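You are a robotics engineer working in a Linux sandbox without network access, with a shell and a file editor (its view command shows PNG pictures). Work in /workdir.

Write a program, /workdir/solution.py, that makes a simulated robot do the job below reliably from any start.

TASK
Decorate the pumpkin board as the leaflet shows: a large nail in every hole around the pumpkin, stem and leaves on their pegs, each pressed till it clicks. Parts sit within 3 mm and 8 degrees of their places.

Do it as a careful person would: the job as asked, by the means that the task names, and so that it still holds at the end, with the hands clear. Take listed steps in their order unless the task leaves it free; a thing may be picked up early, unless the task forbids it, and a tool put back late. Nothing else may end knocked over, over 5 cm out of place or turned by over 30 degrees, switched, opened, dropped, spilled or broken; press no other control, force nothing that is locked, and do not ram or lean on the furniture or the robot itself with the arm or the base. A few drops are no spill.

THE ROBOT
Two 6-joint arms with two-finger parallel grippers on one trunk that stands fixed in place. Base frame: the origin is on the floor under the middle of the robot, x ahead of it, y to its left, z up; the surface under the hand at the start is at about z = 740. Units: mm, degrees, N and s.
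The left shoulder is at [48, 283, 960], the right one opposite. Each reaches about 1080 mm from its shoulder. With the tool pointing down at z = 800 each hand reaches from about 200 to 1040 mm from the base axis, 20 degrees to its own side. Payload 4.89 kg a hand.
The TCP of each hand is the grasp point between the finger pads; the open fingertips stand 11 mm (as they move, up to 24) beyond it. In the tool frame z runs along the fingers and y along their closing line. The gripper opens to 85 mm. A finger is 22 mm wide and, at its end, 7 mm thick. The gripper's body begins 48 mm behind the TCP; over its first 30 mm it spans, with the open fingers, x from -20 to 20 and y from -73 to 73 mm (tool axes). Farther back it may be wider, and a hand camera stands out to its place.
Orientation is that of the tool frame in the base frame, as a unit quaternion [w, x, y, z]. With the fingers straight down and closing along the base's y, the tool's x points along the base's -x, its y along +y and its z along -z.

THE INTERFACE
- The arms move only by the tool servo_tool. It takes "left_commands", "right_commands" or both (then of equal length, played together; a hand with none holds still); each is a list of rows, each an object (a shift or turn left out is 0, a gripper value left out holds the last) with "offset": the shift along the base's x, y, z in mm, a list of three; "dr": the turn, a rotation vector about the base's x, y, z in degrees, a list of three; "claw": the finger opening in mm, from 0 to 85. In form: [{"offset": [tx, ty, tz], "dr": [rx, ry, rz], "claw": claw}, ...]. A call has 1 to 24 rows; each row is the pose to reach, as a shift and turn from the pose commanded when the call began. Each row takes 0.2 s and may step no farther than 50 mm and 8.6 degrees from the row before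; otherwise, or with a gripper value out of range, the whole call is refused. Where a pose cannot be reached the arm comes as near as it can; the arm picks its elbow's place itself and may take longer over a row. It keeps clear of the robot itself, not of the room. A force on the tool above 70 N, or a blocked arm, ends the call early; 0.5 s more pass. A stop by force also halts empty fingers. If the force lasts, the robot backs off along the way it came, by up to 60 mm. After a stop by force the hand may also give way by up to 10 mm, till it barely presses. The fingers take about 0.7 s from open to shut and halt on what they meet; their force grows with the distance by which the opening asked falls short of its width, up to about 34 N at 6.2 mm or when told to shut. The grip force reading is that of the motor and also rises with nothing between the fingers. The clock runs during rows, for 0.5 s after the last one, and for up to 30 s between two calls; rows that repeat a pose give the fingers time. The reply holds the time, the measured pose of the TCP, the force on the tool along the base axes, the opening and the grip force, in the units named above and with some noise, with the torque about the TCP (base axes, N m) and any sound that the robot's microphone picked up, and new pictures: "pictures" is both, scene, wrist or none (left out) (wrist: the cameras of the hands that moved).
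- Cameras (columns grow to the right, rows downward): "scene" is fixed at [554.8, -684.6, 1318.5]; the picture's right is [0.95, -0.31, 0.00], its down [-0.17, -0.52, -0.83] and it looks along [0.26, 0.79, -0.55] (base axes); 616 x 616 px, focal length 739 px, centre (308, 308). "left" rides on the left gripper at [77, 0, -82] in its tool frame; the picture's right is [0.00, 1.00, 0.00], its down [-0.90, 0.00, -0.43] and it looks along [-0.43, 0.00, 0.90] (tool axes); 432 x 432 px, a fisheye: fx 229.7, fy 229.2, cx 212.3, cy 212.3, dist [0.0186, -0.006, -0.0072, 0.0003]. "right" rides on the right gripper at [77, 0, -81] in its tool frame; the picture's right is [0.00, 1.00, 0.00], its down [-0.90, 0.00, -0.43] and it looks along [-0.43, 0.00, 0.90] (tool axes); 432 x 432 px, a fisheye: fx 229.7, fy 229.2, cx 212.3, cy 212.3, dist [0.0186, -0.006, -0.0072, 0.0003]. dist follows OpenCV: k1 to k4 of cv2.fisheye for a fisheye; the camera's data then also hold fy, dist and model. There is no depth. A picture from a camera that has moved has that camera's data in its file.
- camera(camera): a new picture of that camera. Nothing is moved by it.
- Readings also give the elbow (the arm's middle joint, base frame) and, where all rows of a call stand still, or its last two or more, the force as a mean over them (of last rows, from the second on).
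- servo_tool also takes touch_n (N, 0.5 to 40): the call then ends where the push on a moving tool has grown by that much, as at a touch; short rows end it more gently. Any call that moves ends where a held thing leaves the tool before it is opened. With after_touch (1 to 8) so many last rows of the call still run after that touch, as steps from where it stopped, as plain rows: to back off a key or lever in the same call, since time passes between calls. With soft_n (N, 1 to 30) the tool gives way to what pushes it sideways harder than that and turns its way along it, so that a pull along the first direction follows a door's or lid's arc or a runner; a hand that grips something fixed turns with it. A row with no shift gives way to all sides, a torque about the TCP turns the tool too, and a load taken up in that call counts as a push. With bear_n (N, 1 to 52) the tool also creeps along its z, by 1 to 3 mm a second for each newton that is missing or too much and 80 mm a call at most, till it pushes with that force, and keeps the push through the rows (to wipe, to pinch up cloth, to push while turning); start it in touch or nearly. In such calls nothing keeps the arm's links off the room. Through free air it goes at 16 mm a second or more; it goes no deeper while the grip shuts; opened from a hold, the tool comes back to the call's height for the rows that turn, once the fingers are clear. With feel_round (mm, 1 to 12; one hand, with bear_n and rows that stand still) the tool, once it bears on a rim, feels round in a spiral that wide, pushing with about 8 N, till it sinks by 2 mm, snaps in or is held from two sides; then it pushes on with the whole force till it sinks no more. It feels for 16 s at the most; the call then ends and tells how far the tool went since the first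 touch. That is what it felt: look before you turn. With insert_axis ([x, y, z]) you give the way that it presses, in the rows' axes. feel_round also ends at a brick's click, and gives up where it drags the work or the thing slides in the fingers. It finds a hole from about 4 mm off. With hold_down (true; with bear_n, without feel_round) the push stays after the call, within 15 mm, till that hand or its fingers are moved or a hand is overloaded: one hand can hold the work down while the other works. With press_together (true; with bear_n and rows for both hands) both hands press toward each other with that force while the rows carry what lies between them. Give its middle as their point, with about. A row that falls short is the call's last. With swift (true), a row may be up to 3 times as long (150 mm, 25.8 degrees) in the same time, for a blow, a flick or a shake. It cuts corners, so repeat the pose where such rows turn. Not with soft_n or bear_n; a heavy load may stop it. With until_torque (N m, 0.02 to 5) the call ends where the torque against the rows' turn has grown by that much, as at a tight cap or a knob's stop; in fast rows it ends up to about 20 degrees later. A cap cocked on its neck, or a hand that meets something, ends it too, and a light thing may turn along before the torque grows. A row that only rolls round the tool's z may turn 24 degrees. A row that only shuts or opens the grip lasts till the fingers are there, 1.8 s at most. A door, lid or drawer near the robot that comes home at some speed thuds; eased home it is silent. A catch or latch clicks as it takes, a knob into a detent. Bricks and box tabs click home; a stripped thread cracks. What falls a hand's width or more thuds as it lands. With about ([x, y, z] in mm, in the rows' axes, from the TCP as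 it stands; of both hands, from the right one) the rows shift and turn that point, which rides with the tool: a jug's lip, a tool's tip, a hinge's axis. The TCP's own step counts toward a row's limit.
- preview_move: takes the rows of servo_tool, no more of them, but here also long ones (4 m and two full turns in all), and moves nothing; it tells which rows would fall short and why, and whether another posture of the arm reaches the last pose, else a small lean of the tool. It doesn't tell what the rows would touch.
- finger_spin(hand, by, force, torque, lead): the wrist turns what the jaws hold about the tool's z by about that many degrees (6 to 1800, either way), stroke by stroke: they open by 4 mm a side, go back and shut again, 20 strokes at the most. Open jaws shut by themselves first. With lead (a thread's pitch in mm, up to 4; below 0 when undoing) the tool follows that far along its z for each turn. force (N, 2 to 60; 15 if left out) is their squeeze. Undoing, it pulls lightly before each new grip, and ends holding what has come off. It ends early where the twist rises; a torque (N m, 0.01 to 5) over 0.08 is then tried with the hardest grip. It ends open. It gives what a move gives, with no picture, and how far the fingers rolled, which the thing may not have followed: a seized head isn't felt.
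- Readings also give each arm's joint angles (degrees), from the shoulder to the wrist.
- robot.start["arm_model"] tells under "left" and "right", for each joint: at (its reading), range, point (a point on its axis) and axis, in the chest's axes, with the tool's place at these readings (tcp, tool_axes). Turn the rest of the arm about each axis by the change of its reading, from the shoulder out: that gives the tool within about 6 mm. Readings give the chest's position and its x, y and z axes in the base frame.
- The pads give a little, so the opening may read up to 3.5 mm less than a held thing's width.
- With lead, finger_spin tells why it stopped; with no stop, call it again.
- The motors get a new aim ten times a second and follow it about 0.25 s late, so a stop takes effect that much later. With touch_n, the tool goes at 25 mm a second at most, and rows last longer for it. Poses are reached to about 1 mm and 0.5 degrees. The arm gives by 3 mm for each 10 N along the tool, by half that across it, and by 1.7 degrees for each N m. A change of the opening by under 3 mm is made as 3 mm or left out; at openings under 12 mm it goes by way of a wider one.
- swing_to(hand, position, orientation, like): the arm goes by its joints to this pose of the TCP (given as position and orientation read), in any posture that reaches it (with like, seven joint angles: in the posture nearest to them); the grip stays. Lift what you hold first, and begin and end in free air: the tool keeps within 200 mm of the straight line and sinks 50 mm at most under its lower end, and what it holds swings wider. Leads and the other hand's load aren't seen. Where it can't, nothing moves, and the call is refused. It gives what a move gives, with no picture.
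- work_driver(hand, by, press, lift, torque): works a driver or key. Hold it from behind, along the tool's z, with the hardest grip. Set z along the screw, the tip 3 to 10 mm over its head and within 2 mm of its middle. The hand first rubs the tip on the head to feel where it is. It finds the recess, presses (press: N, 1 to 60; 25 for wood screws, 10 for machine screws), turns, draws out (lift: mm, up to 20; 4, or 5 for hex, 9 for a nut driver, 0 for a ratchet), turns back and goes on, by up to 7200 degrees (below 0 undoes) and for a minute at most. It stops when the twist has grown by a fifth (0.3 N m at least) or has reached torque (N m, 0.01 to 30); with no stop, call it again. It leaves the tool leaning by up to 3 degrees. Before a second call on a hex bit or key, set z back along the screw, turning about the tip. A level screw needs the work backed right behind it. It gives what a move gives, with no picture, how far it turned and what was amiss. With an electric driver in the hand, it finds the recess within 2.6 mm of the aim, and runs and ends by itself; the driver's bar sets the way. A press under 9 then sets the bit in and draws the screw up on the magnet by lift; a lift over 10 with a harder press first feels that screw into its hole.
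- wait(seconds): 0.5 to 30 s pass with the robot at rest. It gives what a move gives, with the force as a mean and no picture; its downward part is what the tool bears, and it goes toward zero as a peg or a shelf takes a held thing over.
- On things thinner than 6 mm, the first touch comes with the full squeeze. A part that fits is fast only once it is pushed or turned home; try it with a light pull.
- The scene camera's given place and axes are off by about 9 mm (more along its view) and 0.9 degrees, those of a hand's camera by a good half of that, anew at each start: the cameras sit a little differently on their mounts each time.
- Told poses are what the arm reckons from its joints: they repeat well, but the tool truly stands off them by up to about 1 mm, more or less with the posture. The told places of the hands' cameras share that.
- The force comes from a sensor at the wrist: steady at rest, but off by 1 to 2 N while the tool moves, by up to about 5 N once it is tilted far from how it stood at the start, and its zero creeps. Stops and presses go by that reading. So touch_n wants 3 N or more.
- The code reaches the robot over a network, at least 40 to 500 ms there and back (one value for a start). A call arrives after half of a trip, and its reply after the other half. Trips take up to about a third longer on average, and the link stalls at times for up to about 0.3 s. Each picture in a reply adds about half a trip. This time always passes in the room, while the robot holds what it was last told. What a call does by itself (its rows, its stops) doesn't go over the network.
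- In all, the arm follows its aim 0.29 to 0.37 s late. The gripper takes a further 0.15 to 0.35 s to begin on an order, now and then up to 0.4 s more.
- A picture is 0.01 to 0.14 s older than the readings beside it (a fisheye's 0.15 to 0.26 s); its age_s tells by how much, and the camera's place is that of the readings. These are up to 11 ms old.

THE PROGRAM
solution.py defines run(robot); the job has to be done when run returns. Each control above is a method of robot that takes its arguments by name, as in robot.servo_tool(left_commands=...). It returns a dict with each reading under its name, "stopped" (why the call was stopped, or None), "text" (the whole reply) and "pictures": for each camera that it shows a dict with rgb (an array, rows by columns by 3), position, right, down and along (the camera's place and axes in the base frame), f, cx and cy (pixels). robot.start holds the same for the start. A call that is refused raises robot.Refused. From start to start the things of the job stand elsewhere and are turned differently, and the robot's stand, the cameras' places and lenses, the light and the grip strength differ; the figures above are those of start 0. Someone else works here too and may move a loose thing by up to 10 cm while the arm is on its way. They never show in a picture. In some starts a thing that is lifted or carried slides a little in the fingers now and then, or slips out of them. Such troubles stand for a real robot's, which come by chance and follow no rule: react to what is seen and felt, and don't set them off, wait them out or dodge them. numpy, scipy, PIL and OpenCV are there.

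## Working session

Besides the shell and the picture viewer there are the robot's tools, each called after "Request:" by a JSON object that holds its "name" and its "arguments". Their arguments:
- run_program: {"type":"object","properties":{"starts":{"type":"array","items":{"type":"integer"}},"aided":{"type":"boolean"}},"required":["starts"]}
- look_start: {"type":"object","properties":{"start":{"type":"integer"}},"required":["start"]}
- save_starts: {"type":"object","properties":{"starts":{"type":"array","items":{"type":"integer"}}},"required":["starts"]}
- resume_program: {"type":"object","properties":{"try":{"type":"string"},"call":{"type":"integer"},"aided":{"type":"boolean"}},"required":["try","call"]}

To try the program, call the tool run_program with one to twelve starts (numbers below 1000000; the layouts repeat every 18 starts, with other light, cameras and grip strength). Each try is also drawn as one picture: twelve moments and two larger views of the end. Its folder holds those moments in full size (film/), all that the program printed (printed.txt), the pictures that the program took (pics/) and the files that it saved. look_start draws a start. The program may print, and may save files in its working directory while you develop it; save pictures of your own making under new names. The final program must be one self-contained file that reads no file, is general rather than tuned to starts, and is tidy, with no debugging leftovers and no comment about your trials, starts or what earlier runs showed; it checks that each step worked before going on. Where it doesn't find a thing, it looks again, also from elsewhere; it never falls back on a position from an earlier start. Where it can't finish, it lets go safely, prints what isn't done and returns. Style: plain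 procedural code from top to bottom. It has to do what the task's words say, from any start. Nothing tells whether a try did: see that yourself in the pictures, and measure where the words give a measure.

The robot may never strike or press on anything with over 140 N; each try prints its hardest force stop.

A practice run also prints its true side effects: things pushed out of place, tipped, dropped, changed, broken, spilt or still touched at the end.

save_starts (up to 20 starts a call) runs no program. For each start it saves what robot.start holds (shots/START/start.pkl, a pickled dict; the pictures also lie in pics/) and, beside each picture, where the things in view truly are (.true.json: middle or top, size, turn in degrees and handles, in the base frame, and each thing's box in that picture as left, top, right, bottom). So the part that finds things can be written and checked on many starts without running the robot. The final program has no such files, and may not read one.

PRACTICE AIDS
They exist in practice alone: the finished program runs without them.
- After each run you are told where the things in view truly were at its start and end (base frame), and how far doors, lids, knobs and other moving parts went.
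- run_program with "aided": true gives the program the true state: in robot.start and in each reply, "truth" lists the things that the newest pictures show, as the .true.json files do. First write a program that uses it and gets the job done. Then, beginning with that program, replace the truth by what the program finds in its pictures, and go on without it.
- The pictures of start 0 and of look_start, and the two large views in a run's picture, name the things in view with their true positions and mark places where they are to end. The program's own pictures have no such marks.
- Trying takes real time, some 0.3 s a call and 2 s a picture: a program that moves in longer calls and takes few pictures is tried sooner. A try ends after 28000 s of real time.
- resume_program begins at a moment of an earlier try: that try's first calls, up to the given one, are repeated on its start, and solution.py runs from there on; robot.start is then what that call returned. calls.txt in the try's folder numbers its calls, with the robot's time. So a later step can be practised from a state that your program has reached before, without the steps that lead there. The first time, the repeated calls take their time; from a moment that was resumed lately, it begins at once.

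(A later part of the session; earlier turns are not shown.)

```bash
cd /workdir; cat src/40_map.py src/50_things.py
```

```text
# ---------------------------------------------------------------- the table and what stands on it

CORNER, CELLS = np.array([280.0, -780.0]), (1600, 1000)
TALL, WALL, LEAFLET_LEAN = 270.0, 2000.0, 27.0


def cells(step):
    """The middle of every step-th cell of the table's map, which has one cell to the mm."""
    return np.stack(np.meshgrid(np.arange(0, CELLS[1], step), np.arange(0, CELLS[0], step)), -1) + CORNER


def enlarge(layer, step):
    shift = np.array([[step, 0, 0], [0, step, 0]], np.float32)
    return cv2.warpAffine(layer.astype(np.float32), shift, CELLS[::-1], borderMode=cv2.BORDER_REPLICATE)


def lookup(layer, points):
    k = np.round(np.asarray(points)[..., :2] - CORNER).astype(int)
    return layer[np.clip(k[..., 1], 0, CELLS[0] - 1), np.clip(k[..., 0], 0, CELLS[1] - 1)]


def paint(layer, outline, value, margin=0):
    points = [np.round((outline - CORNER) * 16).astype(np.int32)]
    cv2.fillPoly(layer, points, value, shift=4)
    if margin:
        cv2.polylines(layer, points, True, value, 2 * margin, shift=4)


def grown(layer, radius):
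    return cv2.dilate(layer, cv2.getStructuringElement(cv2.MORPH_ELLIPSE, (2 * radius + 1, 2 * radius + 1)))


def learn_table_hue(hand, pics):
    """The table is the bluest large thing in view; all hues are measured from it."""
    hues = np.concatenate([pic['hue'][::4, ::4][pic['clear'][::4, ::4] > 0] for pic in pics])
    S['table hue'][hand] = np.median(hues[hues.sum(1) < np.median(hues.sum(1))], 0)


def hue_at(pic, points):
    return sample(pic, points, 'hue') - S['table hue'][pic['hand']]


def view_weight(pic, points):
    """Near views from straight above count most."""
    distance = np.linalg.norm(points - pic['place'], axis=-1)
    return visible(pic, points) * (distance / 200) ** -4 * (np.abs(pic['place'][2] - points[..., 2]) / distance) ** 6


def hue_mosaic(pics, points, height):
    total, weight = np.zeros(points.shape[:-1] + (2,)), np.zeros(points.shape[:-1])
    for pic in pics:
        near = np.linalg.norm(points - pic['place'][:2], axis=-1) < 1.5 * (pic['place'][2] - S['table'][pic['hand']])
        if near.any():
            surface = at_height(points, S['table'][pic['hand']] + height)[near]
            w = view_weight(pic, surface) ** 2
            total[near] += w[:, None] * hue_at(pic, surface)
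            weight[near] += w
    return (total / (weight[..., None] + 1e-30)).astype(np.float32), weight > 0


def carve(pics, bare, step):
    """For each cell, the height from which on some view shows the bare table behind it."""
    points = cells(step)
    covered = (lookup(bare, points) == 0) & (lookup(grown(bare, 120), points) > 0)
    levels = np.r_[np.arange(4, 60, 6.0), np.arange(64, TALL, 12.0)]
    column = np.repeat(points[covered][:, None], len(levels), 1)
    free = np.zeros(column.shape[:2], bool)
    open_table = cv2.erode(bare, np.ones((5, 5)))
    for pic in pics:
        table = S['table'][pic['hand']]
        near = np.linalg.norm(column[:, 0] - pic['place'][:2], axis=1) < 420
        spots = at_height(column[near], table + levels)
        drop = pic['place'][2] - spots[..., 2:]
        behind = pic['place'] + (spots - pic['place']) * (pic['place'][2] - table) / np.maximum(drop, 1)
        free[near] |= (visible(pic, spots) & (drop[..., 0] > 20) & (lookup(open_table, behind) > 0)
                       & (hue_at(pic, spots).sum(-1) < 0.05))
    free = free[:, :-2] & free[:, 1:-1] & free[:, 2:]
    heights = np.where(lookup(bare, points) > 0, 0, TALL).astype(np.float32)
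    heights[covered] = np.where(free.any(1), levels[free.argmax(1)], TALL)
    tall = grown(np.where(heights > 80, cv2.medianBlur(heights, 3), 0), 4)
    return enlarge(np.where(heights > 0, np.maximum(heights, tall), 0), step)


def match_outline(likeness, allowed, points, outline, yaws):
    """Where the outline best encloses the likeness, within the allowed cells: pose and score."""
    inside, outside = (likeness * allowed).astype(np.float32), likeness.astype(np.float32)
    step = points[0, 1, 0] - points[0, 0, 0]
    half = int(np.linalg.norm(outline, axis=1).max() / step) + 6
    best = (np.zeros(3), -1.0)
    for yaw in yaws:
        body = np.zeros((2 * half + 1, 2 * half + 1), np.float32)
        corners = placed(np.array([0, 0, yaw]), outline) / step + half
        cv2.fillPoly(body, [np.round(corners * 16).astype(np.int32)], 1, shift=4)
        band = grown(body, round(8 / step)) - body
        body = cv2.erode(body, np.ones((2, 2)))
        score = cv2.filter2D(inside, -1, body / body.sum()) - cv2.filter2D(outside, -1, band / band.sum())
        row, column = np.unravel_index(score.argmax(), score.shape)
        if score[row, column] > best[1]:
            best = np.r_[points[row, column], yaw], score[row, column]
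    return best


def edge_points(outline, spacing):
    """Points along the sides of an anticlockwise outline, with their outward normals."""
    points, normals = [], []
    for a, b in zip(outline, np.roll(outline, -1, 0)):
        length = np.linalg.norm(b - a)
        n = max(1, round(length / spacing))
        points += [a + (b - a) * (k + 0.5) / n for k in range(n)]
        normals += [np.array([b[1] - a[1], a[0] - b[0]]) / length] * n
    return np.array(points), np.array(normals)


def fit_outline(pics, outline, pose, foot, thick, spacing, reaches=(4.0, 2.5, 1.5)):
    """Fits a flat coloured thing's silhouette; returns the pose and the share of its edge that agrees."""
    points, normals = edge_points(outline, spacing)
    for pic in pics:
        red, green, blue = np.moveaxis(pic['rgb'], -1, 0)
        balance = np.exp(S['table hue'][pic['hand']])
        pic['pale'] = blue * balance[1] - (green + red / balance[0]) / 2
    for reach in reaches:
        where, out = placed(pose, points), placed(np.r_[0, 0, pose[2]], normals)
        targets, in_view = [], 0
        for pic in pics:
            facing = ((pic['place'][:2] - where) * out).sum(1) > 0
            z = S['table'][pic['hand']] + foot + np.where(facing, 0, thick)
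            offset, rise = edge_offsets(pic, where, out, z[:, None], reach, 'pale')
            in_view += np.isfinite(rise).sum()
            good = np.flatnonzero(np.nan_to_num(rise) > 4)
            targets.append((good, where[good] + offset[good, None] * out[good], np.where(facing[good], 0.6, 1.0)))
        index, target, weight = (np.concatenate(column) for column in zip(*targets))
        if len(index) < 8:
            return pose, 0.0
        start = pose
        fit = least_squares(lambda p: np.r_[weight * ((placed(p, points[index]) - target) * out[index]).sum(1),
                                            0.05 * (p - start)], pose, loss='cauchy', f_scale=0.25 * reach)
        pose = fit.x
    return pose, (np.abs(fit.fun[:-3]) < 0.8).sum() / in_view


def find_blocks(pics, heights):
    """The flat wooden blocks, which are as thick as the board."""
    points = cells(3)
    hue, _ = hue_mosaic(pics, points, BOARD_THICK)
    wood, allowed = np.clip(hue.sum(-1) / 0.1 - 1.2, 0, 1), lookup(heights, points) < 130
    blocks = []
    for _ in range(4):
        pose, score = match_outline(wood, allowed, points, BLOCK, np.arange(0, 180, 6.0))
        if score < 0.45:
            break
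        near = sorted(pics, key=lambda pic: np.linalg.norm(pic['place'][:2] - pose[:2]))[:8]
        pose, agreement = fit_outline(near, BLOCK, pose, 0, BOARD_THICK, 8, (6.0, 3.0, 2.0))
        if agreement > 0.5:
            blocks.append(pose)
        allowed &= np.linalg.norm(points - pose[:2], axis=-1) > 60
    return blocks


def lean_leaflet(heights):
    """No view gets behind the leaflet, so it is mapped as a wall; it truly leans back from its foot."""
    first = int(S['board'][0] - CORNER[0])
    tall = heights[:, first:] >= TALL - 1
    foot = first + tall.argmax(1)
    labels, _ = ndimage.label(tall.any(1) & (np.abs(foot - foot[int(S['board'][1] - CORNER[1])]) < 20))
    rows = labels == labels[int(S['board'][1] - CORNER[1])]
    if 330 < rows.sum() < 520:
        slope = np.maximum(np.arange(CELLS[1]) - np.percentile(foot[rows], 20) + 6, 0) / np.tan(np.radians(LEAFLET_LEAN))
        rows = ndimage.binary_dilation(rows, iterations=25)
        behind = np.arange(CELLS[1]) >= np.percentile(foot[rows], 20) - 4
        heights[np.ix_(rows, behind)] = np.minimum(heights[np.ix_(rows, behind)], slope[behind])


def map_table(pics):
    """Maps the table's extent, the blocks, and the height of everything that isn't part of the job."""
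    hue, seen = hue_mosaic(pics, cells(2), 0)
    covered = ((cv2.GaussianBlur(hue.sum(-1), (0, 0), 1) > 0.06) | ~seen).astype(np.uint8)
    covered = enlarge(cv2.morphologyEx(covered, cv2.MORPH_OPEN, np.ones((4, 4))), 2)
    labels, _ = ndimage.label(covered < 0.5)
    bare = (labels == 1 + np.bincount(labels.ravel())[1:].argmax()).astype(np.uint8)
    paint(bare, placed(S['board'], BOARD_HALF * SQUARE), 0)
    heights = carve(pics, bare, 4)
    S['blocks'] = find_blocks(pics, heights)
    for pose, outline in [(S['board'], BOARD_HALF * SQUARE)] + [(pose, BLOCK) for pose in S['blocks']]:
        paint(heights, placed(pose, outline), 0, 22)
    lean_leaflet(heights)
    rows, columns = np.nonzero(cv2.erode(bare, np.ones((15, 15))))
    S['extent'] = CORNER + [columns.min() - 7, rows.min() - 7], CORNER + [columns.max() + 7, rows.max() + 7]
    heights[:, :columns.min() + 20] = 0
    heights[rows.max() + 12:] = heights[:, columns.max() + 12:] = WALL
    S['others'] = heights
    S['foreign'] = cv2.morphologyEx((heights > 0).astype(np.uint8), cv2.MORPH_OPEN,
                                    cv2.getStructuringElement(cv2.MORPH_ELLIPSE, (55, 55)))


def supports(margin=0):
    """The height of the flat surface under each cell: the table, the board or a block."""
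    layer = np.zeros(CELLS, np.float32)
    for pose, outline in [(S['board'], BOARD_HALF * SQUARE)] + [(pose, BLOCK) for pose in S['blocks']]:
        paint(layer, placed(pose, outline), BOARD_THICK, margin)
    return layer


# ---------------------------------------------------------------- finding the parts and the nails

def part_outline(name):
    """The part's outline, anticlockwise, about its hole and in the axes that it has on the board."""
    if name == 'stem':
        return STEM_CORNERS - PEGS[name]
    base, tip = LEAF_ENDS[name] - PEGS[name]
    spine = np.linspace(base, tip, len(LEAF_HALF_WIDTHS))
    across = LEAF_HALF_WIDTHS[:, None] * along(heading_of(tip - base) + 90)
    return np.r_[spine - across, (spine + across)[-2:0:-1]]


def part_likeness(name, hue):
    red, yellow = hue[..., 0], hue[..., 1]
    if name == 'yellow leaf':
        return np.clip((yellow - 0.55) / 0.2, 0, 1) * (red > 0.08) * (red < 0.5)
    if name == 'green leaf':
        return np.clip((yellow - 0.12) / 0.15, 0, 1) * (red < 0.03)
    return np.clip((red + yellow - 0.1) / 0.12, 0, 1) * (red > 0.4 * yellow) * (red < 0.6)


def find_part(name, pics, points):
    """The part as a dict of its pose and the height that it lies on, or None."""
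    flat = supports()
    support = lookup(flat, points)
    hue, _ = hue_mosaic(pics, points, support + PART_THICK)
    blocks = np.zeros(CELLS, np.float32)
    for pose in S['blocks']:
        paint(blocks, placed(pose, BLOCK), 1, 4)
    likeness = part_likeness(name, hue) * ((lookup(blocks, points) == 0) | (name != 'stem'))
    allowed = lookup(S['foreign'], points) == 0
    outline = part_outline(name)
    for _ in range(3):
        pose, score = match_outline(likeness, allowed, points, outline, np.arange(0, 360, 8.0))
        if score < 0.45:
            return None
        foot = float(lookup(flat, placed(pose, outline.mean(0))))
        near = sorted(pics, key=lambda pic: -view_weight(pic, at_height(pose, S['table'][pic['hand']])))[:3]
        fits = [fit_outline(near, outline, start, foot, PART_THICK, 3) for start in part_starts(name, pose)]
        fitted, agreement = max(fits, key=lambda fit: fit[1])
        if agreement > 0.45:
            return dict(name=name, pose=fitted, foot=foot, agreement=agreement, score=score)
        allowed &= np.linalg.norm(points - placed(pose, outline.mean(0)), axis=-1) > 20
    return None


def part_starts(name, pose):
    """The pose itself and, since a leaf looks much the same both ways round, its reverse."""
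    middle = part_outline(name).mean(0)
    reverse = np.r_[placed(pose, 2 * middle), pose[2] + 180]
    return [pose] if name == 'stem' else [pose, reverse]


def surface_kinds():
    """Labels each cell by the even ground that a lying nail would show against; 0 where there is none."""
    kinds = (grown(S['others'], 5) < 12).astype(np.uint8)
    kinds[:, :int(S['extent'][0][0] - CORNER[0]) + 25] = 0
    board = S['board']
    for pose, outline, kind in [(board, BOARD_HALF * SQUARE, 2)] + [(pose, BLOCK, 4) for pose in S['blocks']]:
        paint(kinds, placed(pose, outline), 0, 2 if kind == 2 else 1)
        paint(kinds, placed(pose, outline - 3 * np.sign(outline)), kind)
    paint(kinds, placed(board, PUMPKIN), 0, 3)
    paint(kinds, placed(board, PUMPKIN - 3 * PUMPKIN_NORMALS), 3)
    for hole in HOLES:
        paint(kinds, placed(board, hole + 4 * SQUARE), 0)
    for name, peg in PEGS.items():
        paint(kinds, placed(board, peg + part_outline(name)), 0, 5)
    return kinds


def relief(pics, points, step, kinds, flat):
    """Fine light and dark marks at the points (x, y, height over the table), and where they are seen."""
    total, weight = np.zeros(points.shape[:2], np.float32), np.zeros(points.shape[:2], np.float32)
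    for pic in pics:
        table = S['table'][pic['hand']]
        near = np.abs(points[..., :2] - pic['place'][:2]).max(-1) < 1.1 * (pic['place'][2] - table)
        if not near.any():
            continue
        window = ndimage.find_objects(near.astype(int))[0]
        spots = points[window] + table * UP
        sight = (pic['place'] - spots) / (pic['place'][2] - spots[..., 2:])
        rise = points[window][..., 2:]
        kind = lookup(kinds, spots)
        ground = lookup(flat, spots)
        usable = visible(pic, spots) & (lookup(kinds, spots - sight * (rise - ground[..., None])) == kind)
        usable &= lookup(flat, spots + sight * np.maximum(BOARD_THICK + 1.5 - rise, 0)) <= ground
        usable &= (hue_at(pic, spots).sum(-1) < 0.3) | (kind == 4)
        level = np.log(np.maximum(sample(pic, spots, 'grey', cv2.INTER_CUBIC), 0) + 25)
        marks = np.zeros_like(level)
        for value in np.unique(kind[kind > 0]):
            mask = (usable & (kind == value)).astype(np.float32)
            around, share = (cv2.GaussianBlur(a, (0, 0), 6 / step) for a in (level * mask, mask))
            marks += mask * (level - around / (share + 1e-6))
        w = view_weight(pic, spots) * usable * (kind > 0)
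        total[window] += w * marks
        weight[window] += w
    return total / np.maximum(weight, 0.03), (weight > 0.015).astype(np.float32)


def shifted(image, step, s, t=0.0):
    """The image as it is s mm along its rows and t mm down its columns from each pixel."""
    shift = np.array([[1, 0, -s / step], [0, 1, -t / step]], np.float32)
    return cv2.warpAffine(image, shift, image.shape[::-1])


def ridges(marks, step, length):
    """How much brighter than both its sides a streak of this length along the rows is."""
    line = cv2.GaussianBlur(marks, (0, 0), sigmaX=0.3 * length / step, sigmaY=0.5 / step)
    return line - np.maximum(shifted(line, step, 0, 3.2), shifted(line, step, 0, -3.2))


def shank_strength(marks, step):
    """How well a streak of a nail's length, and no longer, lies along the rows about each pixel."""
    ridge = ridges(marks, step, 9)
    pieces = np.array([shifted(ridge, step, s) for s in (-11, -4, 4, 11)])
    beyond = np.maximum(shifted(ridge, step, -28), 0) + np.maximum(shifted(ridge, step, 28), 0)
    return 0.5 * (pieces.min(0) + pieces.mean(0)) - 0.35 * beyond


PATCH = grid(np.zeros(2), 40, 0.5)[60:-60]


def nail_looks():
    """A lying nail's shank, head, cast shadow and halo over PATCH, for light from all round."""
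    def drawn(outline, blur):
        image = np.zeros(PATCH.shape[:2], np.float32)
        corners = (outline - [HEAD_BACK, 0] - PATCH[0, 0]) * 8 - 0.5
        large = cv2.fillPoly(cv2.resize(image, None, fx=4, fy=4), [np.round(corners + 2).astype(np.int32)], 1)
        return cv2.GaussianBlur(cv2.resize(large, image.shape[::-1], interpolation=cv2.INTER_AREA), (0, 0), 2 * blur)

    shank = np.array([(0, -1.3), (NAIL_LENGTH - 3, -1.3), (NAIL_LENGTH, 0), (NAIL_LENGTH - 3, 1.3), (0, 1.3)])
    heights = HEAD_RADIUS - shank[:, :1] * np.tan(np.radians(NAIL_SLOPE))
    rim = HEAD_RADIUS * along(np.arange(0, 360, 20.0))
    body, head = drawn(shank, 0.6), drawn(SQUARE * [0.8, 5.2], 0.6)
    aside = 1 - np.clip(body + head, 0, 1)
    halo = -(drawn(shank * [1, 2], 2.5) * np.linspace(1.3, 0, PATCH.shape[1]) + drawn(rim, 2.5)) * aside
    looks = []
    for light in [length * along(bearing) for length in (0.5, 1.0) for bearing in range(0, 360, 30)]:
        disc = (HEAD_RADIUS + rim[:, :1]) * light + rim * [0, 1] + np.sign(rim[:, :1] * light[0]) * [0.7, 0]
        cast = np.maximum(drawn(shank * [1, 1.3] + heights * light, 1.0), drawn(disc, 1.0))
        looks.append([body, head, -cast * aside, halo])
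    return np.array(looks, np.float32)


NAIL_LOOKS = nail_looks()


def nail_patch(pics, pose, foot, ground, slope):
    height = foot + np.clip(3.4 - PATCH[..., 0] * np.tan(np.radians(slope)), 1.2, HEAD_RADIUS)
    return relief(pics, at_height(placed(pose, PATCH), height), 0.5, *ground)


def straighten(marks, pose):
    """Moves the pose onto the streak that the patch shows."""
    s, t = np.arange(-15, 15.1, 3.0), np.arange(-3, 3.1, 0.5)
    ridge = np.maximum(ridges(marks, 0.5, 5), 0)[np.ix_(20 + (2 * t).astype(int), 80 + (2 * s).astype(int))]
    share = np.maximum(ridge - 0.5 * ridge.max(0), 0) + 1e-9
    slope, offset = np.polyfit(s, t @ share / share.sum(0), 1, w=np.sqrt(ridge.max(0) + 1e-3))
    return np.r_[placed(pose, [0, offset]), pose[2] + np.degrees(np.arctan(slope))]


def slide_to_head(marks, seen, pose):
    """Moves the pose along the streak to where a nail explains most of what endless stripes would not."""
    shifts, shares = np.arange(-16, 17, 2), []
    looks = NAIL_LOOKS[..., 16:-24]
    for shift in shifts:
        window = np.s_[:, 16 + shift:PATCH.shape[1] - 24 + shift]
        w = seen[window]
        data, model = (w * (a - (w * a).sum(-1, keepdims=True) / (w.sum(-1, keepdims=True) + 1e-6))
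                       for a in (np.clip(marks[window], -0.3, 0.3), looks))
        data, model = data.ravel(), model.reshape(len(looks), 4, -1)
        overlap = model @ data
        amounts = np.linalg.solve(model @ model.transpose(0, 2, 1) + np.diag([0.5, 4, 2, 20]), overlap[..., None])[..., 0]
        explained = (amounts * overlap).sum(1) * (amounts[:, 2] + amounts[:, 3] > 0)
        shares.append(explained.max() / (data @ data + 0.012 ** 2 * len(data)))
    k = int(np.clip(np.argmax(shares), 1, len(shifts) - 2))
    a, b, c = shares[k - 1:k + 2]
    shift = shifts[k] / 2 + np.clip(0.5 * (a - c) / min(a - 2 * b + c, -1e-9), -1, 1)
    return np.r_[placed(pose, [shift, 0]), pose[2]], max(shares)


def fit_lying_nail(pics, pose, foot, ground):
    """Refines a nail's pose, finds which end is the head and scores it."""
    light = polarity(ground[0], pose)
    pose = straighten(light * nail_patch(pics, pose, foot, ground, 0)[0], pose)
    fits = []
    for start in (pose, pose + [0, 0, 180]):
        marks, seen = nail_patch(pics, start, foot, ground, NAIL_SLOPE)
        fits.append(slide_to_head(marks, seen, start))
    pose = max(fits, key=lambda fit: fit[1])[0]
    pose = straighten(light * nail_patch(pics, pose, foot, ground, NAIL_SLOPE)[0], pose)
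    marks, seen = nail_patch(pics, pose, foot, ground, NAIL_SLOPE)
    pose, share = slide_to_head(marks, seen, pose)
    strength = shank_strength(light * marks, 0.5)[19:22, 76:85].max()
    return dict(name='nail', pose=pose, foot=foot, standing=False, score=share * np.clip(strength / 0.04, 0, 1),
                doubt=min(fits[0][1], fits[1][1]) / (max(fits[0][1], fits[1][1]) + 1e-9), strength=strength)


def polarity(kinds, points):
    """A nail shows light on the table and the pumpkin, dark on white and on wood."""
    return np.where(np.isin(lookup(kinds, points), (2, 4)), -1, 1).astype(np.float32)


def find_lying_nails(pics, points, least=0.25):
    """The lying nails as dicts of pose (middle, heading from head to tip), foot and score, the surest first."""
    ground = surface_kinds(), supports(1)
    marks = relief(pics, at_height(points, lookup(ground[1], points) + 3.4), 1.0, *ground)[0] * polarity(ground[0], points)
    size = int(np.hypot(*marks.shape))
    middle = (points[0, 0] + points[-1, -1]) / 2
    peaks = []
    for heading in np.arange(0, 180, 6.0):
        frame = np.r_[placed(np.r_[middle, heading], [-size / 2, -size / 2]), heading]
        back = np.c_[along(heading), along(heading + 90), frame[:2] - points[0, 0]]
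        turned = cv2.warpAffine(marks, back, (size, size), flags=cv2.INTER_LINEAR | cv2.WARP_INVERSE_MAP)
        score = shank_strength(turned, 1.0)
        for row, column in np.argwhere((score == cv2.dilate(score, np.ones((7, 21)))) & (score > 0.015)):
            peaks.append((score[row, column], np.r_[placed(frame, [column, row]), heading]))
    nails, tried = [], []
    for _, pose in sorted(peaks, key=lambda peak: -peak[0]):
        if len(tried) < 80 and not any(same_nail(pose, other) for other in tried):
            tried.append(pose)
            near = sorted(pics, key=lambda pic: -view_weight(pic, at_height(pose, S['table'][pic['hand']])))
            nails.append(fit_lying_nail(near[:8], pose, float(lookup(ground[1], pose)), ground))
    nails = sorted((nail for nail in nails if nail['score'] > least), key=lambda nail: -nail['score'])
    return [nail for k, nail in enumerate(nails) if not any(same_nail(nail['pose'], other['pose']) for other in nails[:k])]


def same_nail(a, b):
    gap = placed(np.r_[0, 0, -b[2]], a[:2] - b[:2])
    return abs(gap[0]) < 26 and abs(gap[1]) < 4 or np.linalg.norm(gap) < 8


def find_standing_nails(pics):
    """Nails that stand in a block: their heads hide the wood in every view."""
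    nails = []
    r = np.linalg.norm(grid(np.zeros(2), 9, 0.5), axis=-1)
    disc, ring = ((mask / mask.sum()).astype(np.float32) for mask in (r < HEAD_RADIUS - 0.5, (r > 6.5) & (r < 9)))
    for pose in S['blocks']:
        local = grid(np.zeros(2), 76, 0.5)[76:-76]
        points = placed(pose, local)
        total, weight = np.zeros(local.shape[:2]), np.zeros(local.shape[:2])
        for pic in pics:
            top = board_top(pic['hand'])
            spots = at_height(points, top + NAIL_STANDS)
            behind = pic['place'] + (spots - pic['place']) * (pic['place'][2] - top) / (pic['place'][2] - spots[..., 2:])
            inside = np.abs(placed(np.r_[0, 0, -pose[2]], behind[..., :2] - pose[:2])) < BLOCK[2] - 2
            w = view_weight(pic, spots) * inside.all(-1)
            total += w * np.clip(hue_at(pic, spots).sum(-1) / 0.18 - 0.7, 0, 1)
            weight += w
        wood = np.where(weight > 0.01, total / (weight + 1e-9), 1).astype(np.float32)
        score = cv2.filter2D(wood, -1, ring) - cv2.filter2D(wood, -1, disc)
        for row, column in np.argwhere((score == ndimage.maximum_filter(score, 25)) & (score > 0.55)):
            nails.append(dict(name='nail', pose=np.r_[points[row, column], 0], standing=True, foot=BOARD_THICK,
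                              score=score[row, column]))
    return nails
```

```bash
cd /workdir; cat src/60_plan.py src/65_grips.py src/70_arm.py
```

```text
# ---------------------------------------------------------------- reach, room and ways
# A hand's pose is (x, y, z, yaw, tilt), with the TCP's place.

ARM_BASE = np.array([60.0, 420.0, 960.0])
UPPER_ARM, FOREARM, ARM_OFFSET, WRIST_LINK, WRIST_TO_TCP = 425.0, 392.2, 134.0, 100.0, 241.8
BALL = np.array([(0, 0, -1)] + [(*(r * along(a)), z) for r, z in ((0.7, -0.7), (1, 0)) for a in range(0, 360, 45)])
NO_LOAD = np.zeros((0, 3))


def pose_for(point, spot, yaw, tilt):
    """The pose that brings a point of the tool's frame to a spot."""
    return np.r_[spot - attitude(yaw, tilt) @ point, yaw, tilt]


def moved(pose, shift):
    return pose + np.r_[shift, 0, 0]


def raised(pose, height):
    return moved(pose, height * UP)


def carried(poses, points):
    """Points of the tool's frame in the base frame."""
    return poses[..., None, :3] + points @ np.swapaxes(attitude(poses[..., 3], poses[..., 4]), -1, -2)


def posture(hand, poses):
    """The arm's stretch, heading and wrist roll at each pose, and points along its wrist and forearm."""
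    base = ARM_BASE * [1, SIDE[hand], 1]
    axes = attitude(poses[:, 3], poses[:, 4])
    x, z = axes[..., 0], axes[..., 2]
    wrist = poses[:, :3] - WRIST_TO_TCP * z - base
    lean = np.degrees(np.arcsin(np.minimum(ARM_OFFSET / np.hypot(*wrist.T[:2]), 1)))
    heading = heading_of(wrist.T) + SIDE[hand] * lean
    ahead, aside = at_height(along(heading), 0), at_height(along(heading + 90), 0)
    link = np.cross(z, aside)
    link /= np.linalg.norm(link, axis=1, keepdims=True)
    knuckle = wrist - WRIST_LINK * link
    out, up = (knuckle * ahead).sum(1), knuckle[:, 2]
    span = np.hypot(out, up)
    roll = np.degrees(np.arctan2((x * np.cross(link, z)).sum(1), -(x * link).sum(1)))
    rise = np.arctan2(up, out) + np.arccos(np.minimum((UPPER_ARM ** 2 + span ** 2 - FOREARM ** 2) / (2 * UPPER_ARM * span), 1))
    elbow = UPPER_ARM * (np.cos(rise)[:, None] * ahead + np.sin(rise)[:, None] * UP)
    end = knuckle + SIDE[hand] * ARM_OFFSET * aside
    bones = ((wrist + 90 * z, wrist - 20 * z, 4), (wrist, knuckle - 20 * link, 4), (knuckle, end, 5), (end, elbow, 9))
    return span, heading, roll, base + np.concatenate([np.linspace(a, b, n, axis=1) for a, b, n in bones], 1)


def strain(hand, poses):
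    """How near each pose is to the arm's limits: 0 well inside, infinite out of reach."""
    span, _, roll, _ = posture(hand, poses)
    cost = (np.maximum(span - 740, 0) / 45) ** 2 + np.maximum(np.abs(roll) - 155, 0) / 15
    return np.where((span < 809) & (span > 220) & (np.abs(roll) < 172), cost, np.inf)


def skin(box, spacing):
    """Points all over a box's faces."""
    lines = [np.linspace(a, b, int(np.ceil(abs(b - a) / spacing)) + 1) for a, b in np.reshape(box, (3, 2))]
    points = np.stack(np.meshgrid(*lines, indexing='ij'), -1)
    outer = np.ones(points.shape[:3], bool)
    outer[1:-1, 1:-1, 1:-1] = False
    return points[outer]


@lru_cache(None)
def hand_points(opening):
    """Points on the finger ends, and on the rest of the hand with its camera."""
    boxes = finger_boxes(opening)
    ends = [skin(box, 4) for box in boxes[0::4] + boxes[1::4]]
    boxes = boxes[2::4] + boxes[3::4] + [(-20, 20, -40, 40, -70, -48), (55, 99, -22, 22, -104, -60),
                                         (40, 77, -15, 15, -140, -100), (-62, -40, -20, 20, -125, -78)]
    barrel = [(*(radius * along(a)), z) for z, radius in ((-64, 38), (-80, 40), (-100, 43), (-120, 45), (-140, 45))
              for a in range(0, 360, 15)]
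    return np.concatenate(ends), np.concatenate([skin(box, 10) for box in boxes] + [barrel])


def shapes_of(thing):
    """A loose thing as outlines, each with its height over the table."""
    if thing['name'] != 'nail':
        return [(placed(thing['pose'], part_outline(thing['name'])), thing['foot'] + PART_THICK)]
    if thing['standing']:
        return [(placed(thing['pose'], HEAD_RADIUS * SQUARE), thing['foot'] + NAIL_STANDS)]
    return [(placed(thing['pose'], SQUARE * [NAIL_LENGTH / 2, 1]), thing['foot'] + 7),
            (placed(thing['pose'], SQUARE * [1, HEAD_RADIUS] - [HEAD_BACK, 0]), thing['foot'] + 2 * HEAD_RADIUS)]


def obstacles(hand, without=None, foot=0.0):
    """Height maps of all that is in a hand's way, widened for its finger ends, its body and its arm."""
    shapes = [shape for thing in S['loose'] if thing is not without for shape in shapes_of(thing)]
    for name, peg in PEGS.items():
        outline = part_outline(name) if name in S['done'] else PEG_HALF * SQUARE
        shapes.append((placed(S['board'], peg + outline), BOARD_THICK + (PART_THICK if name in S['done'] else PEG_TALL)))
    shapes += [(placed(S['board'], hole + HEAD_RADIUS * SQUARE), BOARD_THICK + NAIL_STANDS + 2)
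               for k, hole in enumerate(HOLES) if k in S['done']]
    shapes += [(S['pose'][other][:2] + 120 * along(np.arange(0, 360, 30)), WALL) for other in HANDS if other != hand]
    heights = supports()
    for outline, height in sorted(shapes, key=lambda shape: shape[1]):
        paint(heights, outline, float(height))
    heights = np.maximum(heights, S['others'])
    heights[heights > foot + 0.5] += 1.5
    body = grown(heights, 5)
    return dict(tight=grown(heights, 1), roomy=grown(heights, 3), body=body, arm=cv2.dilate(body, np.ones((25, 25))))


def is_clear(hand, poses, opening, room, gap=0.0, load=NO_LOAD, fit='roomy'):
    """At which of the poses the arm, the hand and its load stay the gap above everything."""
    ends, body = hand_points(round(opening))
    clear = np.ones(len(poses), bool)
    for points, layer, margin in ((np.r_[ends, load], fit, 0), (body, 'body', 2), (None, 'arm', 8)):
        if clear.any():
            if points is None:
                spots = (posture(hand, poses[clear])[3][:, :, None] + 45 * BALL).reshape(clear.sum(), -1, 3)
            else:
                spots = carried(poses[clear], points)
            clear[clear] = (spots[..., 2] - S['table'][hand] - lookup(room[layer], spots) >= gap + margin).all(1)
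    return clear


def unwound(hand, pose):
    """The same pose, with its yaw counted within the wrist's range."""
    heading = posture(hand, pose[None])[1][0]
    return np.r_[pose[:3], heading + wrap(pose[3] - heading), pose[4]]


def between(start, goal, pivot=0.0, step=40.0):
    """Rows from one pose to another; seen from above, a point pivot mm behind the TCP goes straight."""
    def back(poses):
        return pivot * attitude(poses[..., 3], poses[..., 4])[..., :2, 2]

    swing = np.hypot(*(goal - start)[3:])
    length = np.linalg.norm((goal - start)[:3] - np.r_[back(goal) - back(start), 0]) + pivot * np.radians(swing)
    shares = np.linspace(0, 1, int(max(length / step, swing / 7.2)) + 2)[1:, None]
    poses = start + shares * (goal - start)
    poses[:, :2] += back(poses) - back(start) - shares * (back(goal) - back(start))
    return poses


def route(hand, start, goal, opening, room, load=NO_LOAD):
    """Rows of a clear way between two poses in free air, or None."""
    start, goal = unwound(hand, start), unwound(hand, goal)
    middle = (start + goal) / 2
    hub = np.r_[640, 0.5 * middle[1] + 60 * SIDE[hand], max(middle[2], S['table'][hand] + 150), middle[3], 0]
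    ways = [[]]
    for height in (20, 45, 80):
        level = max(start[2], goal[2]) + height - 20
        ways += [[raised(middle, height)], [raised(start, height), raised(goal, height)],
                 [raised(start, level - start[2]), raised(goal, level - goal[2])]]
    ways += [[hub], [raised(start, 25), hub, raised(goal, 25)], [raised(start, 70), raised(hub, 60), raised(goal, 70)]]
    for way in ways:
        corners = [start, *way, goal]
        for pivot in (0.0, WRIST_TO_TCP):
            fine = np.concatenate([between(a, b, pivot, 12.0) for a, b in zip(corners, corners[1:])])
            roll = posture(hand, fine)[2]
            if (np.isfinite(strain(hand, fine)).all() and (np.abs(np.diff(roll)) < 90).all()
                    and is_clear(hand, fine, opening, room, 5.0, load).all()):
                legs = [between(a, b, pivot) for a, b in zip(corners, corners[1:])]
                return np.concatenate([np.r_[leg, leg[-1:]] for leg in legs])
    return None


# ---------------------------------------------------------------- choosing grips and places

CAMERA = np.array([77.0, 0.0, -82.0])
HELD_HEAD = np.array([-7.3, 0.0, 20.6])
PICK_TILT = 50.0
SET_TILT = PICK_TILT - 90 + NAIL_SLOPE
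NAIL_AXIS = attitude(0, SET_TILT).T @ -UP
HELD_TIP = HELD_HEAD + NAIL_LENGTH * NAIL_AXIS
PART_GRIPS = {'stem': (('sides', (0, 8), 90, 24.8), ('ends', (-9, 14), 0, 54.0)),
              'yellow leaf': (('sides', (-7, 1.2), -10.5, 34.0), ('ends', (-14.7, 3.5), 78.6, 63.5)),
              'green leaf': (('sides', (7, 1.6), 13.2, 34.0), ('ends', (14.2, 3.3), 103.2, 63.5))}
TILTS = (0, 10, -10, 20, -20, 30, -30, 40, 50)


def pad_point(width, tilt, height):
    """The middle of the pads at this height over their lowest corner."""
    s, c = np.sin(np.radians(abs(tilt))), np.cos(np.radians(tilt))
    inward = min(11, height / (2 * s + 1e-9))
    return np.array([np.sign(tilt) * (inward - 11), 0, fingertip(width) - (height - inward * s) / c])


def grips_for(thing):
    """The ways to take a thing: each brings a point of the tool to a spot of the thing."""
    def grip(kind, point, spot, yaw, tilt, width, opening, cost):
        return dict(kind=kind, point=point, spot=np.array(spot), yaw=yaw, tilt=tilt, width=width, opening=opening, cost=cost)

    if thing['name'] != 'nail':
        return [grip(kind, pad_point(width, tilt, 4.5), (*spot, 6), yaw + flip, tilt, width, width + spare,
                     abs(tilt - 10) / 20 + (spare < 10) + 3 * (kind == 'ends'))
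                for kind, spot, yaw, width in PART_GRIPS[thing['name']]
                for flip in (0, 180) for tilt in TILTS for spare in (7, 13)]
    if thing['standing']:
        return [grip('head', HELD_HEAD, (0, 0, NAIL_STANDS - 1), yaw, SET_TILT, 10.4, 20, 0) for yaw in range(0, 360, 15)]
    grips = [grip('head', HELD_HEAD, (-HEAD_BACK, 0, HEAD_RADIUS), 180, PICK_TILT, 10.4, opening, cost)
             for opening, cost in ((20, 0), (16, 1))]
    for flip, tilt in [(flip, tilt) for flip in (0, 180) for tilt in TILTS]:
        price = abs(tilt - 5) / 20
        grips += [grip('shank', pad_point(3, tilt, 3.0 - 0.1 * x), (x, 0, 3.5 - 0.1 * x), flip + skew, tilt, 2.5,
                       12 + 0.45 * abs(skew), price + abs(skew) / 15 + abs(x + 3) / 8)
                  for x in (-3, 4, 11) for skew in (0, 15, -15, 30, -30)]
        grips += [grip('faces', np.array([x, 0, fingertip(1) + 2.4]), (-HEAD_BACK, 0, HEAD_RADIUS), 90 + flip + skew, tilt,
                       1.0, 12, 1.5 + price + abs(skew) / 12 + (x / 9) ** 2)
                  for x in (0, 5, -5, 8, -8, 11, -11) for skew in (0, 10, -10, 20, -20)]
    return grips


def grip_pose(hand, thing, grip):
    spot = np.r_[placed(thing['pose'], grip['spot'][:2]), S['table'][hand] + thing['foot'] + grip['spot'][2]]
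    return pose_for(grip['point'], spot, thing['pose'][2] + grip['yaw'], grip['tilt'])


def load_of(hand, thing, grip):
    """Points on the underside of the held thing, in the tool's frame."""
    if grip['kind'] == 'head':
        return np.linspace(HELD_HEAD, HELD_TIP, 10)
    outline = np.linspace((-20, 0), (20, 0), 10) if thing['name'] == 'nail' else edge_points(part_outline(thing['name']), 4)[0]
    pose = grip_pose(hand, thing, grip)
    return (at_height(placed(thing['pose'], outline), S['table'][hand] + thing['foot']) - pose[:3]) @ attitude(*pose[3:])


def hover(hand, pose, opening, room, load=NO_LOAD, least=30):
    """The lowest pose over this one from which the hand can move off sideways, or None."""
    poses = np.array([raised(pose, least + more) for more in (0, 12, 28)])
    good = np.isfinite(strain(hand, poses)) & is_clear(hand, poses, opening, room, 6.0, load)
    return poses[good.argmax()] if good.any() else None


def can_grip(hand, thing, grip, room, fit):
    pose = grip_pose(hand, thing, grip)
    return (np.isfinite(strain(hand, pose[None])[0])
            and all(is_clear(hand, pose[None], opening, room, fit=fit)[0] for opening in (grip['opening'], grip['width']))
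            and hover(hand, pose, grip['opening'], room, load_of(hand, thing, grip)) is not None)


def on_board(name):
    """The part as it is to lie."""
    return dict(name=name, pose=np.r_[placed(S['board'], PEGS[name]), S['board'][2]], foot=BOARD_THICK)


def nail_pose(hand, spot, height, yaw, tip=HELD_TIP, tilt=SET_TILT):
    """The pose that holds the nail upright, its tip at this height over a spot of the board."""
    return pose_for(tip, np.r_[spot, board_top(hand) + height], yaw, tilt)


def setting_yaws(hand, hole, room):
    """The yaws at which the hand can set a nail into the hole and see it do so, the best first."""
    spot, middle = placed(S['board'], HOLES[hole]), placed(S['board'], PUMPKIN_MIDDLE)
    others = placed(S['board'], HOLES[[k for k in range(len(HOLES)) if k in S['done']]]) - spot
    options = []
    for yaw in range(-180, 180, 10):
        poses = np.array([nail_pose(hand, spot, -14, yaw), nail_pose(hand, spot, 25, yaw),
                          nail_pose(hand, middle - 20 * along(yaw), -3, yaw)])
        seen = placed(np.r_[0, 0, -yaw], others)
        hidden = ((np.abs(seen[:, 1]) < 12) & (np.abs(seen[:, 0] + 20) < 50)).any()
        cost = strain(hand, poses).max() + abs(posture(hand, poses)[2][0]) / 40 + 3 * hidden
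        if cost < 20 and is_clear(hand, poses, 20, room, 1.0).all():
            options.append((cost, yaw))
    return [yaw for _, yaw in sorted(options)]


def leads_home(hand, thing, grip, goal, room):
    """Whether the hand can set the thing into its place without another grip."""
    if thing['name'] != 'nail':
        return can_grip(hand, on_board(goal), grip, room, 'tight')
    if ('yaws', goal) not in room:
        room['yaws', goal] = setting_yaws(hand, goal, room)
    return grip['kind'] == 'head' and len(room['yaws', goal]) > 0


def grip_key(hand, grip):
    return hand, grip['kind'], grip['yaw'], grip['tilt']


def best_grip(thing, goal, rooms, direct):
    """The cheapest way to take a thing, as (cost, hand, grip, direct), or None."""
    grips = [grip for grip in grips_for(thing) if not direct or grip['kind'] in ('head', 'sides')]
    options = []
    for hand in rooms:
        poses = np.array([grip_pose(hand, thing, grip) for grip in grips])
        costs = strain(hand, raised(poses, 30))
        if direct and thing['name'] != 'nail':
            costs += strain(hand, np.array([raised(grip_pose(hand, on_board(goal), grip), 30) for grip in grips]))
        for cost, grip in zip(costs, grips):
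            cost += grip['cost'] + (hand != S['active']) + 4 * thing['failed'].count(grip_key(hand, grip))
            options += [(cost + more, hand, grip, fit) for more, fit in ((0, 'roomy'), (2.5, 'tight')) if cost < np.inf]
    for cost, hand, grip, fit in sorted(options, key=lambda option: option[0]):
        if can_grip(hand, thing, grip, rooms[hand], fit) and (not direct or leads_home(hand, thing, grip, goal, rooms[hand])):
            return cost + 7 * (not direct), hand, grip, direct
    return None


def plan_pick(thing, goal):
    """The cheaper of taking the thing straight to its place and of laying it down handier first."""
    rooms = {hand: obstacles(hand, thing, thing['foot']) for hand in HANDS}
    plan = best_grip(thing, goal, rooms, True)
    if plan and plan[0] < 7:
        return plan
    plans = [plan for plan in (plan, best_grip(thing, goal, rooms, False)) if plan]
    return min(plans, key=lambda plan: plan[0]) if plans else None


def plan_rest(hand, thing, grip, goal):
    """Where to lay the held thing so that it is easy to take again: the thing as it would lie, or None."""
    rooms = {other: obstacles(other) for other in HANDS}
    spots = cells(20).reshape(-1, 2)
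    free = ndimage.distance_transform_edt(rooms[hand]['tight'][::4, ::4] == 0) * 4
    free = np.minimum(lookup(enlarge(free, 4), spots), spots[:, 0] - S['extent'][0][0] - 25)
    costs = np.linalg.norm(spots - (590, 150 * SIDE[hand]), axis=1) + 5 * np.maximum(90 - free, 0)
    options = []
    for k in np.argsort(np.where(free > 45, costs, np.inf))[:min(60, (free > 45).sum())]:
        for heading in range(0, 360, 20):
            lying = dict(thing, pose=np.r_[spots[k], heading], foot=0.0, standing=False, failed=[])
            if can_grip(hand, lying, grip, rooms[hand], 'roomy'):
                plans = [best_grip(dict(lying, pose=lying['pose'] + [0, 0, roll]), goal, rooms, True) for roll in (-15, 15)]
                if all(plans) and abs(wrap(heading)) > 25:
                    options.append((sum(plan[0] for plan in plans) + strain(hand, grip_pose(hand, lying, grip)[None])[0], lying))
        if options and min(cost for cost, _ in options) < 4:
            break
    return min(options, key=lambda option: option[0])[1] if options else None


def viewpoints(hand, spot, attitudes, room, opening, lowest=125):
    """Clear poses that bring the hand's camera close over a spot of the table, the best first."""
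    shifts = [np.zeros(2)] + [r * along(a) for r in (30, 60, 100) for a in range(0, 360, 45)]
    places = np.array([(*shift, height) for shift in shifts for height in lowest + np.array([0, 15, 35, 60, 95, 145])])
    poses, costs = [], []
    for yaw, tilt, price in attitudes:
        axes = attitude(yaw, tilt)
        sight = -places @ axes
        aimed = (np.abs(np.degrees(np.arctan2(-sight[:, 0], sight[:, 2])) - 15) < 40) & (np.abs(sight[:, 1]) < 0.6 * sight[:, 2])
        tcp = np.r_[spot, S['table'][hand]] + places - axes @ CAMERA
        poses.append(np.c_[tcp, np.tile((yaw, tilt), (len(places), 1))][aimed])
        costs.append((price + places[:, 2] + 1.2 * np.linalg.norm(places[:, :2], axis=1))[aimed])
    poses, costs = np.concatenate(poses), np.concatenate(costs)
    costs = costs + 5 * strain(hand, poses)
    for k in np.argsort(costs)[:np.isfinite(costs).sum()]:
        if is_clear(hand, poses[k][None], opening, room, 10.0)[0]:
            yield poses[k]


# ---------------------------------------------------------------- moving the hands

def call(name, **arguments):
    reply = getattr(S['robot'], name)(**arguments)
    if 'left_position' in reply:
        S['reading'] = reply
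    S['clicked'] |= 'snap' in reply['text']
    return reply


def measured(hand):
    w, x, y, z = S['reading'][hand + '_orientation']
    return np.array(S['reading'][hand + '_position'], float), Rotation.from_quat([x, y, z, w]).as_matrix()


def opening_of(hand):
    return S['reading'][hand + '_opening']


def look(hand):
    raw = call('camera', camera=hand)['pictures'][hand]
    pic = prepare(raw, hand, *measured(hand), opening_of(hand))
    for hole in set(S['done']) - set(PEGS):
        foot = np.r_[placed(S['board'], HOLES[hole]), board_top(hand)]
        for box in ((-2.5, 2.5, -2.5, 2.5, 0, NAIL_STANDS), (-6, 6, -6, 6, NAIL_STANDS - 2, NAIL_STANDS + 1)):
            cv2.fillConvexPoly(pic['clear'], hull_of(pic, foot + corners_of(box)), 0)
    return pic


def take_bearings(hand):
    """Goes on from where the hand is found to be."""
    position, axes = S['told'][hand] = measured(hand)
    yaw = heading_of(axes[:2, 1]) - 90
    tilt = np.degrees(np.arctan2(axes[2, 0], -axes[2, 2]))
    S['pose'][hand] = unwound(hand, np.r_[position, yaw, tilt])


def follow(hand, poses, opening=None, touch=None):
    """Plays the poses, one to a row. Returns whether a touch ended the move; any other stop is trouble."""
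    for first in range(0, len(poses), 24):
        position, axes = S['told'][hand]
        rows = [dict(offset=(pose[:3] - position).tolist(),
                     dr=Rotation.from_matrix(attitude(*pose[3:]) @ axes.T).as_rotvec(degrees=True).tolist(),
                     **({} if opening is None else {'claw': float(opening)})) for pose in poses[first:first + 24]]
        reply = call('servo_tool', **{hand + '_commands': rows}, **({} if touch is None else {'touch_n': touch}))
        last = np.array(poses[first:first + 24][-1])
        touched = 'as much as was asked' in reply['text']
        if not touched and (reply['stopped'] or 'stopped in row' in reply['text'] or 'out of reach' in reply['text']):
            take_bearings(hand)
            raise RuntimeError(f'the {hand} hand was stopped on its way')
        if touched:
            last[2] = measured(hand)[0][2]
        S['pose'][hand], S['told'][hand] = last, (last[:3], attitude(*last[3:]))
        if touched:
            return True
    return False


def glide(hand, goal, opening=None, step=40.0):
    """Goes straight to a pose in free air, and comes to rest there."""
    position, axes = measured(hand)
    slip = Rotation.from_matrix(axes @ S['told'][hand][1].T).magnitude()
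    if np.degrees(slip) > 0.9:
        take_bearings(hand)
    rows = between(unwound(hand, S['pose'][hand]), unwound(hand, goal), step=step)
    follow(hand, np.r_[rows, rows[-1:]], opening)


def travel(hand, goal, opening, room, load=NO_LOAD):
    """Goes to a pose by a clear way; a hand with a load keeps its grip. Returns whether there was a way."""
    widest = max(opening, opening_of(hand))
    start = S['pose'][hand]
    lifted = start if is_clear(hand, start[None], widest, room, 5.0, load)[0] else hover(hand, start, widest, room, load, 10)
    rows = None if lifted is None else route(hand, lifted, goal, widest, room, load)
    if rows is None:
        return False
    if lifted is not start:
        rows = np.r_[between(unwound(hand, start), unwound(hand, lifted)), rows]
    follow(hand, rows, None if len(load) else opening)
    return True


def lower(hand, depth, touch=3.5, step=0.6):
    """Lowers the hand by up to this depth; returns whether it met something."""
    return follow(hand, between(S['pose'][hand], raised(S['pose'][hand], -depth), step=step), touch=touch)


def rise(hand, height, step=10.0):
    rows = between(S['pose'][hand], raised(S['pose'][hand], height), step=step)
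    follow(hand, np.r_[rows, rows[-1:]])


def set_fingers(hand, opening):
    call('servo_tool', **{hand + '_commands': [{'claw': float(opening)}]})
    return opening_of(hand)


def parked(hand):
    return np.array([420, 370 * SIDE[hand], 1000, 0, 0], float)


def activate(hand):
    """Makes way for one hand by parking the other."""
    other = S['active']
    if other not in (hand, None) and not travel(other, parked(other), 50, obstacles(other)):
        rise(other, 25)
        glide(other, np.r_[640, 150 * SIDE[other], 950, S['pose'][other][3], 0])
        glide(other, parked(other))
    S['active'] = hand
```

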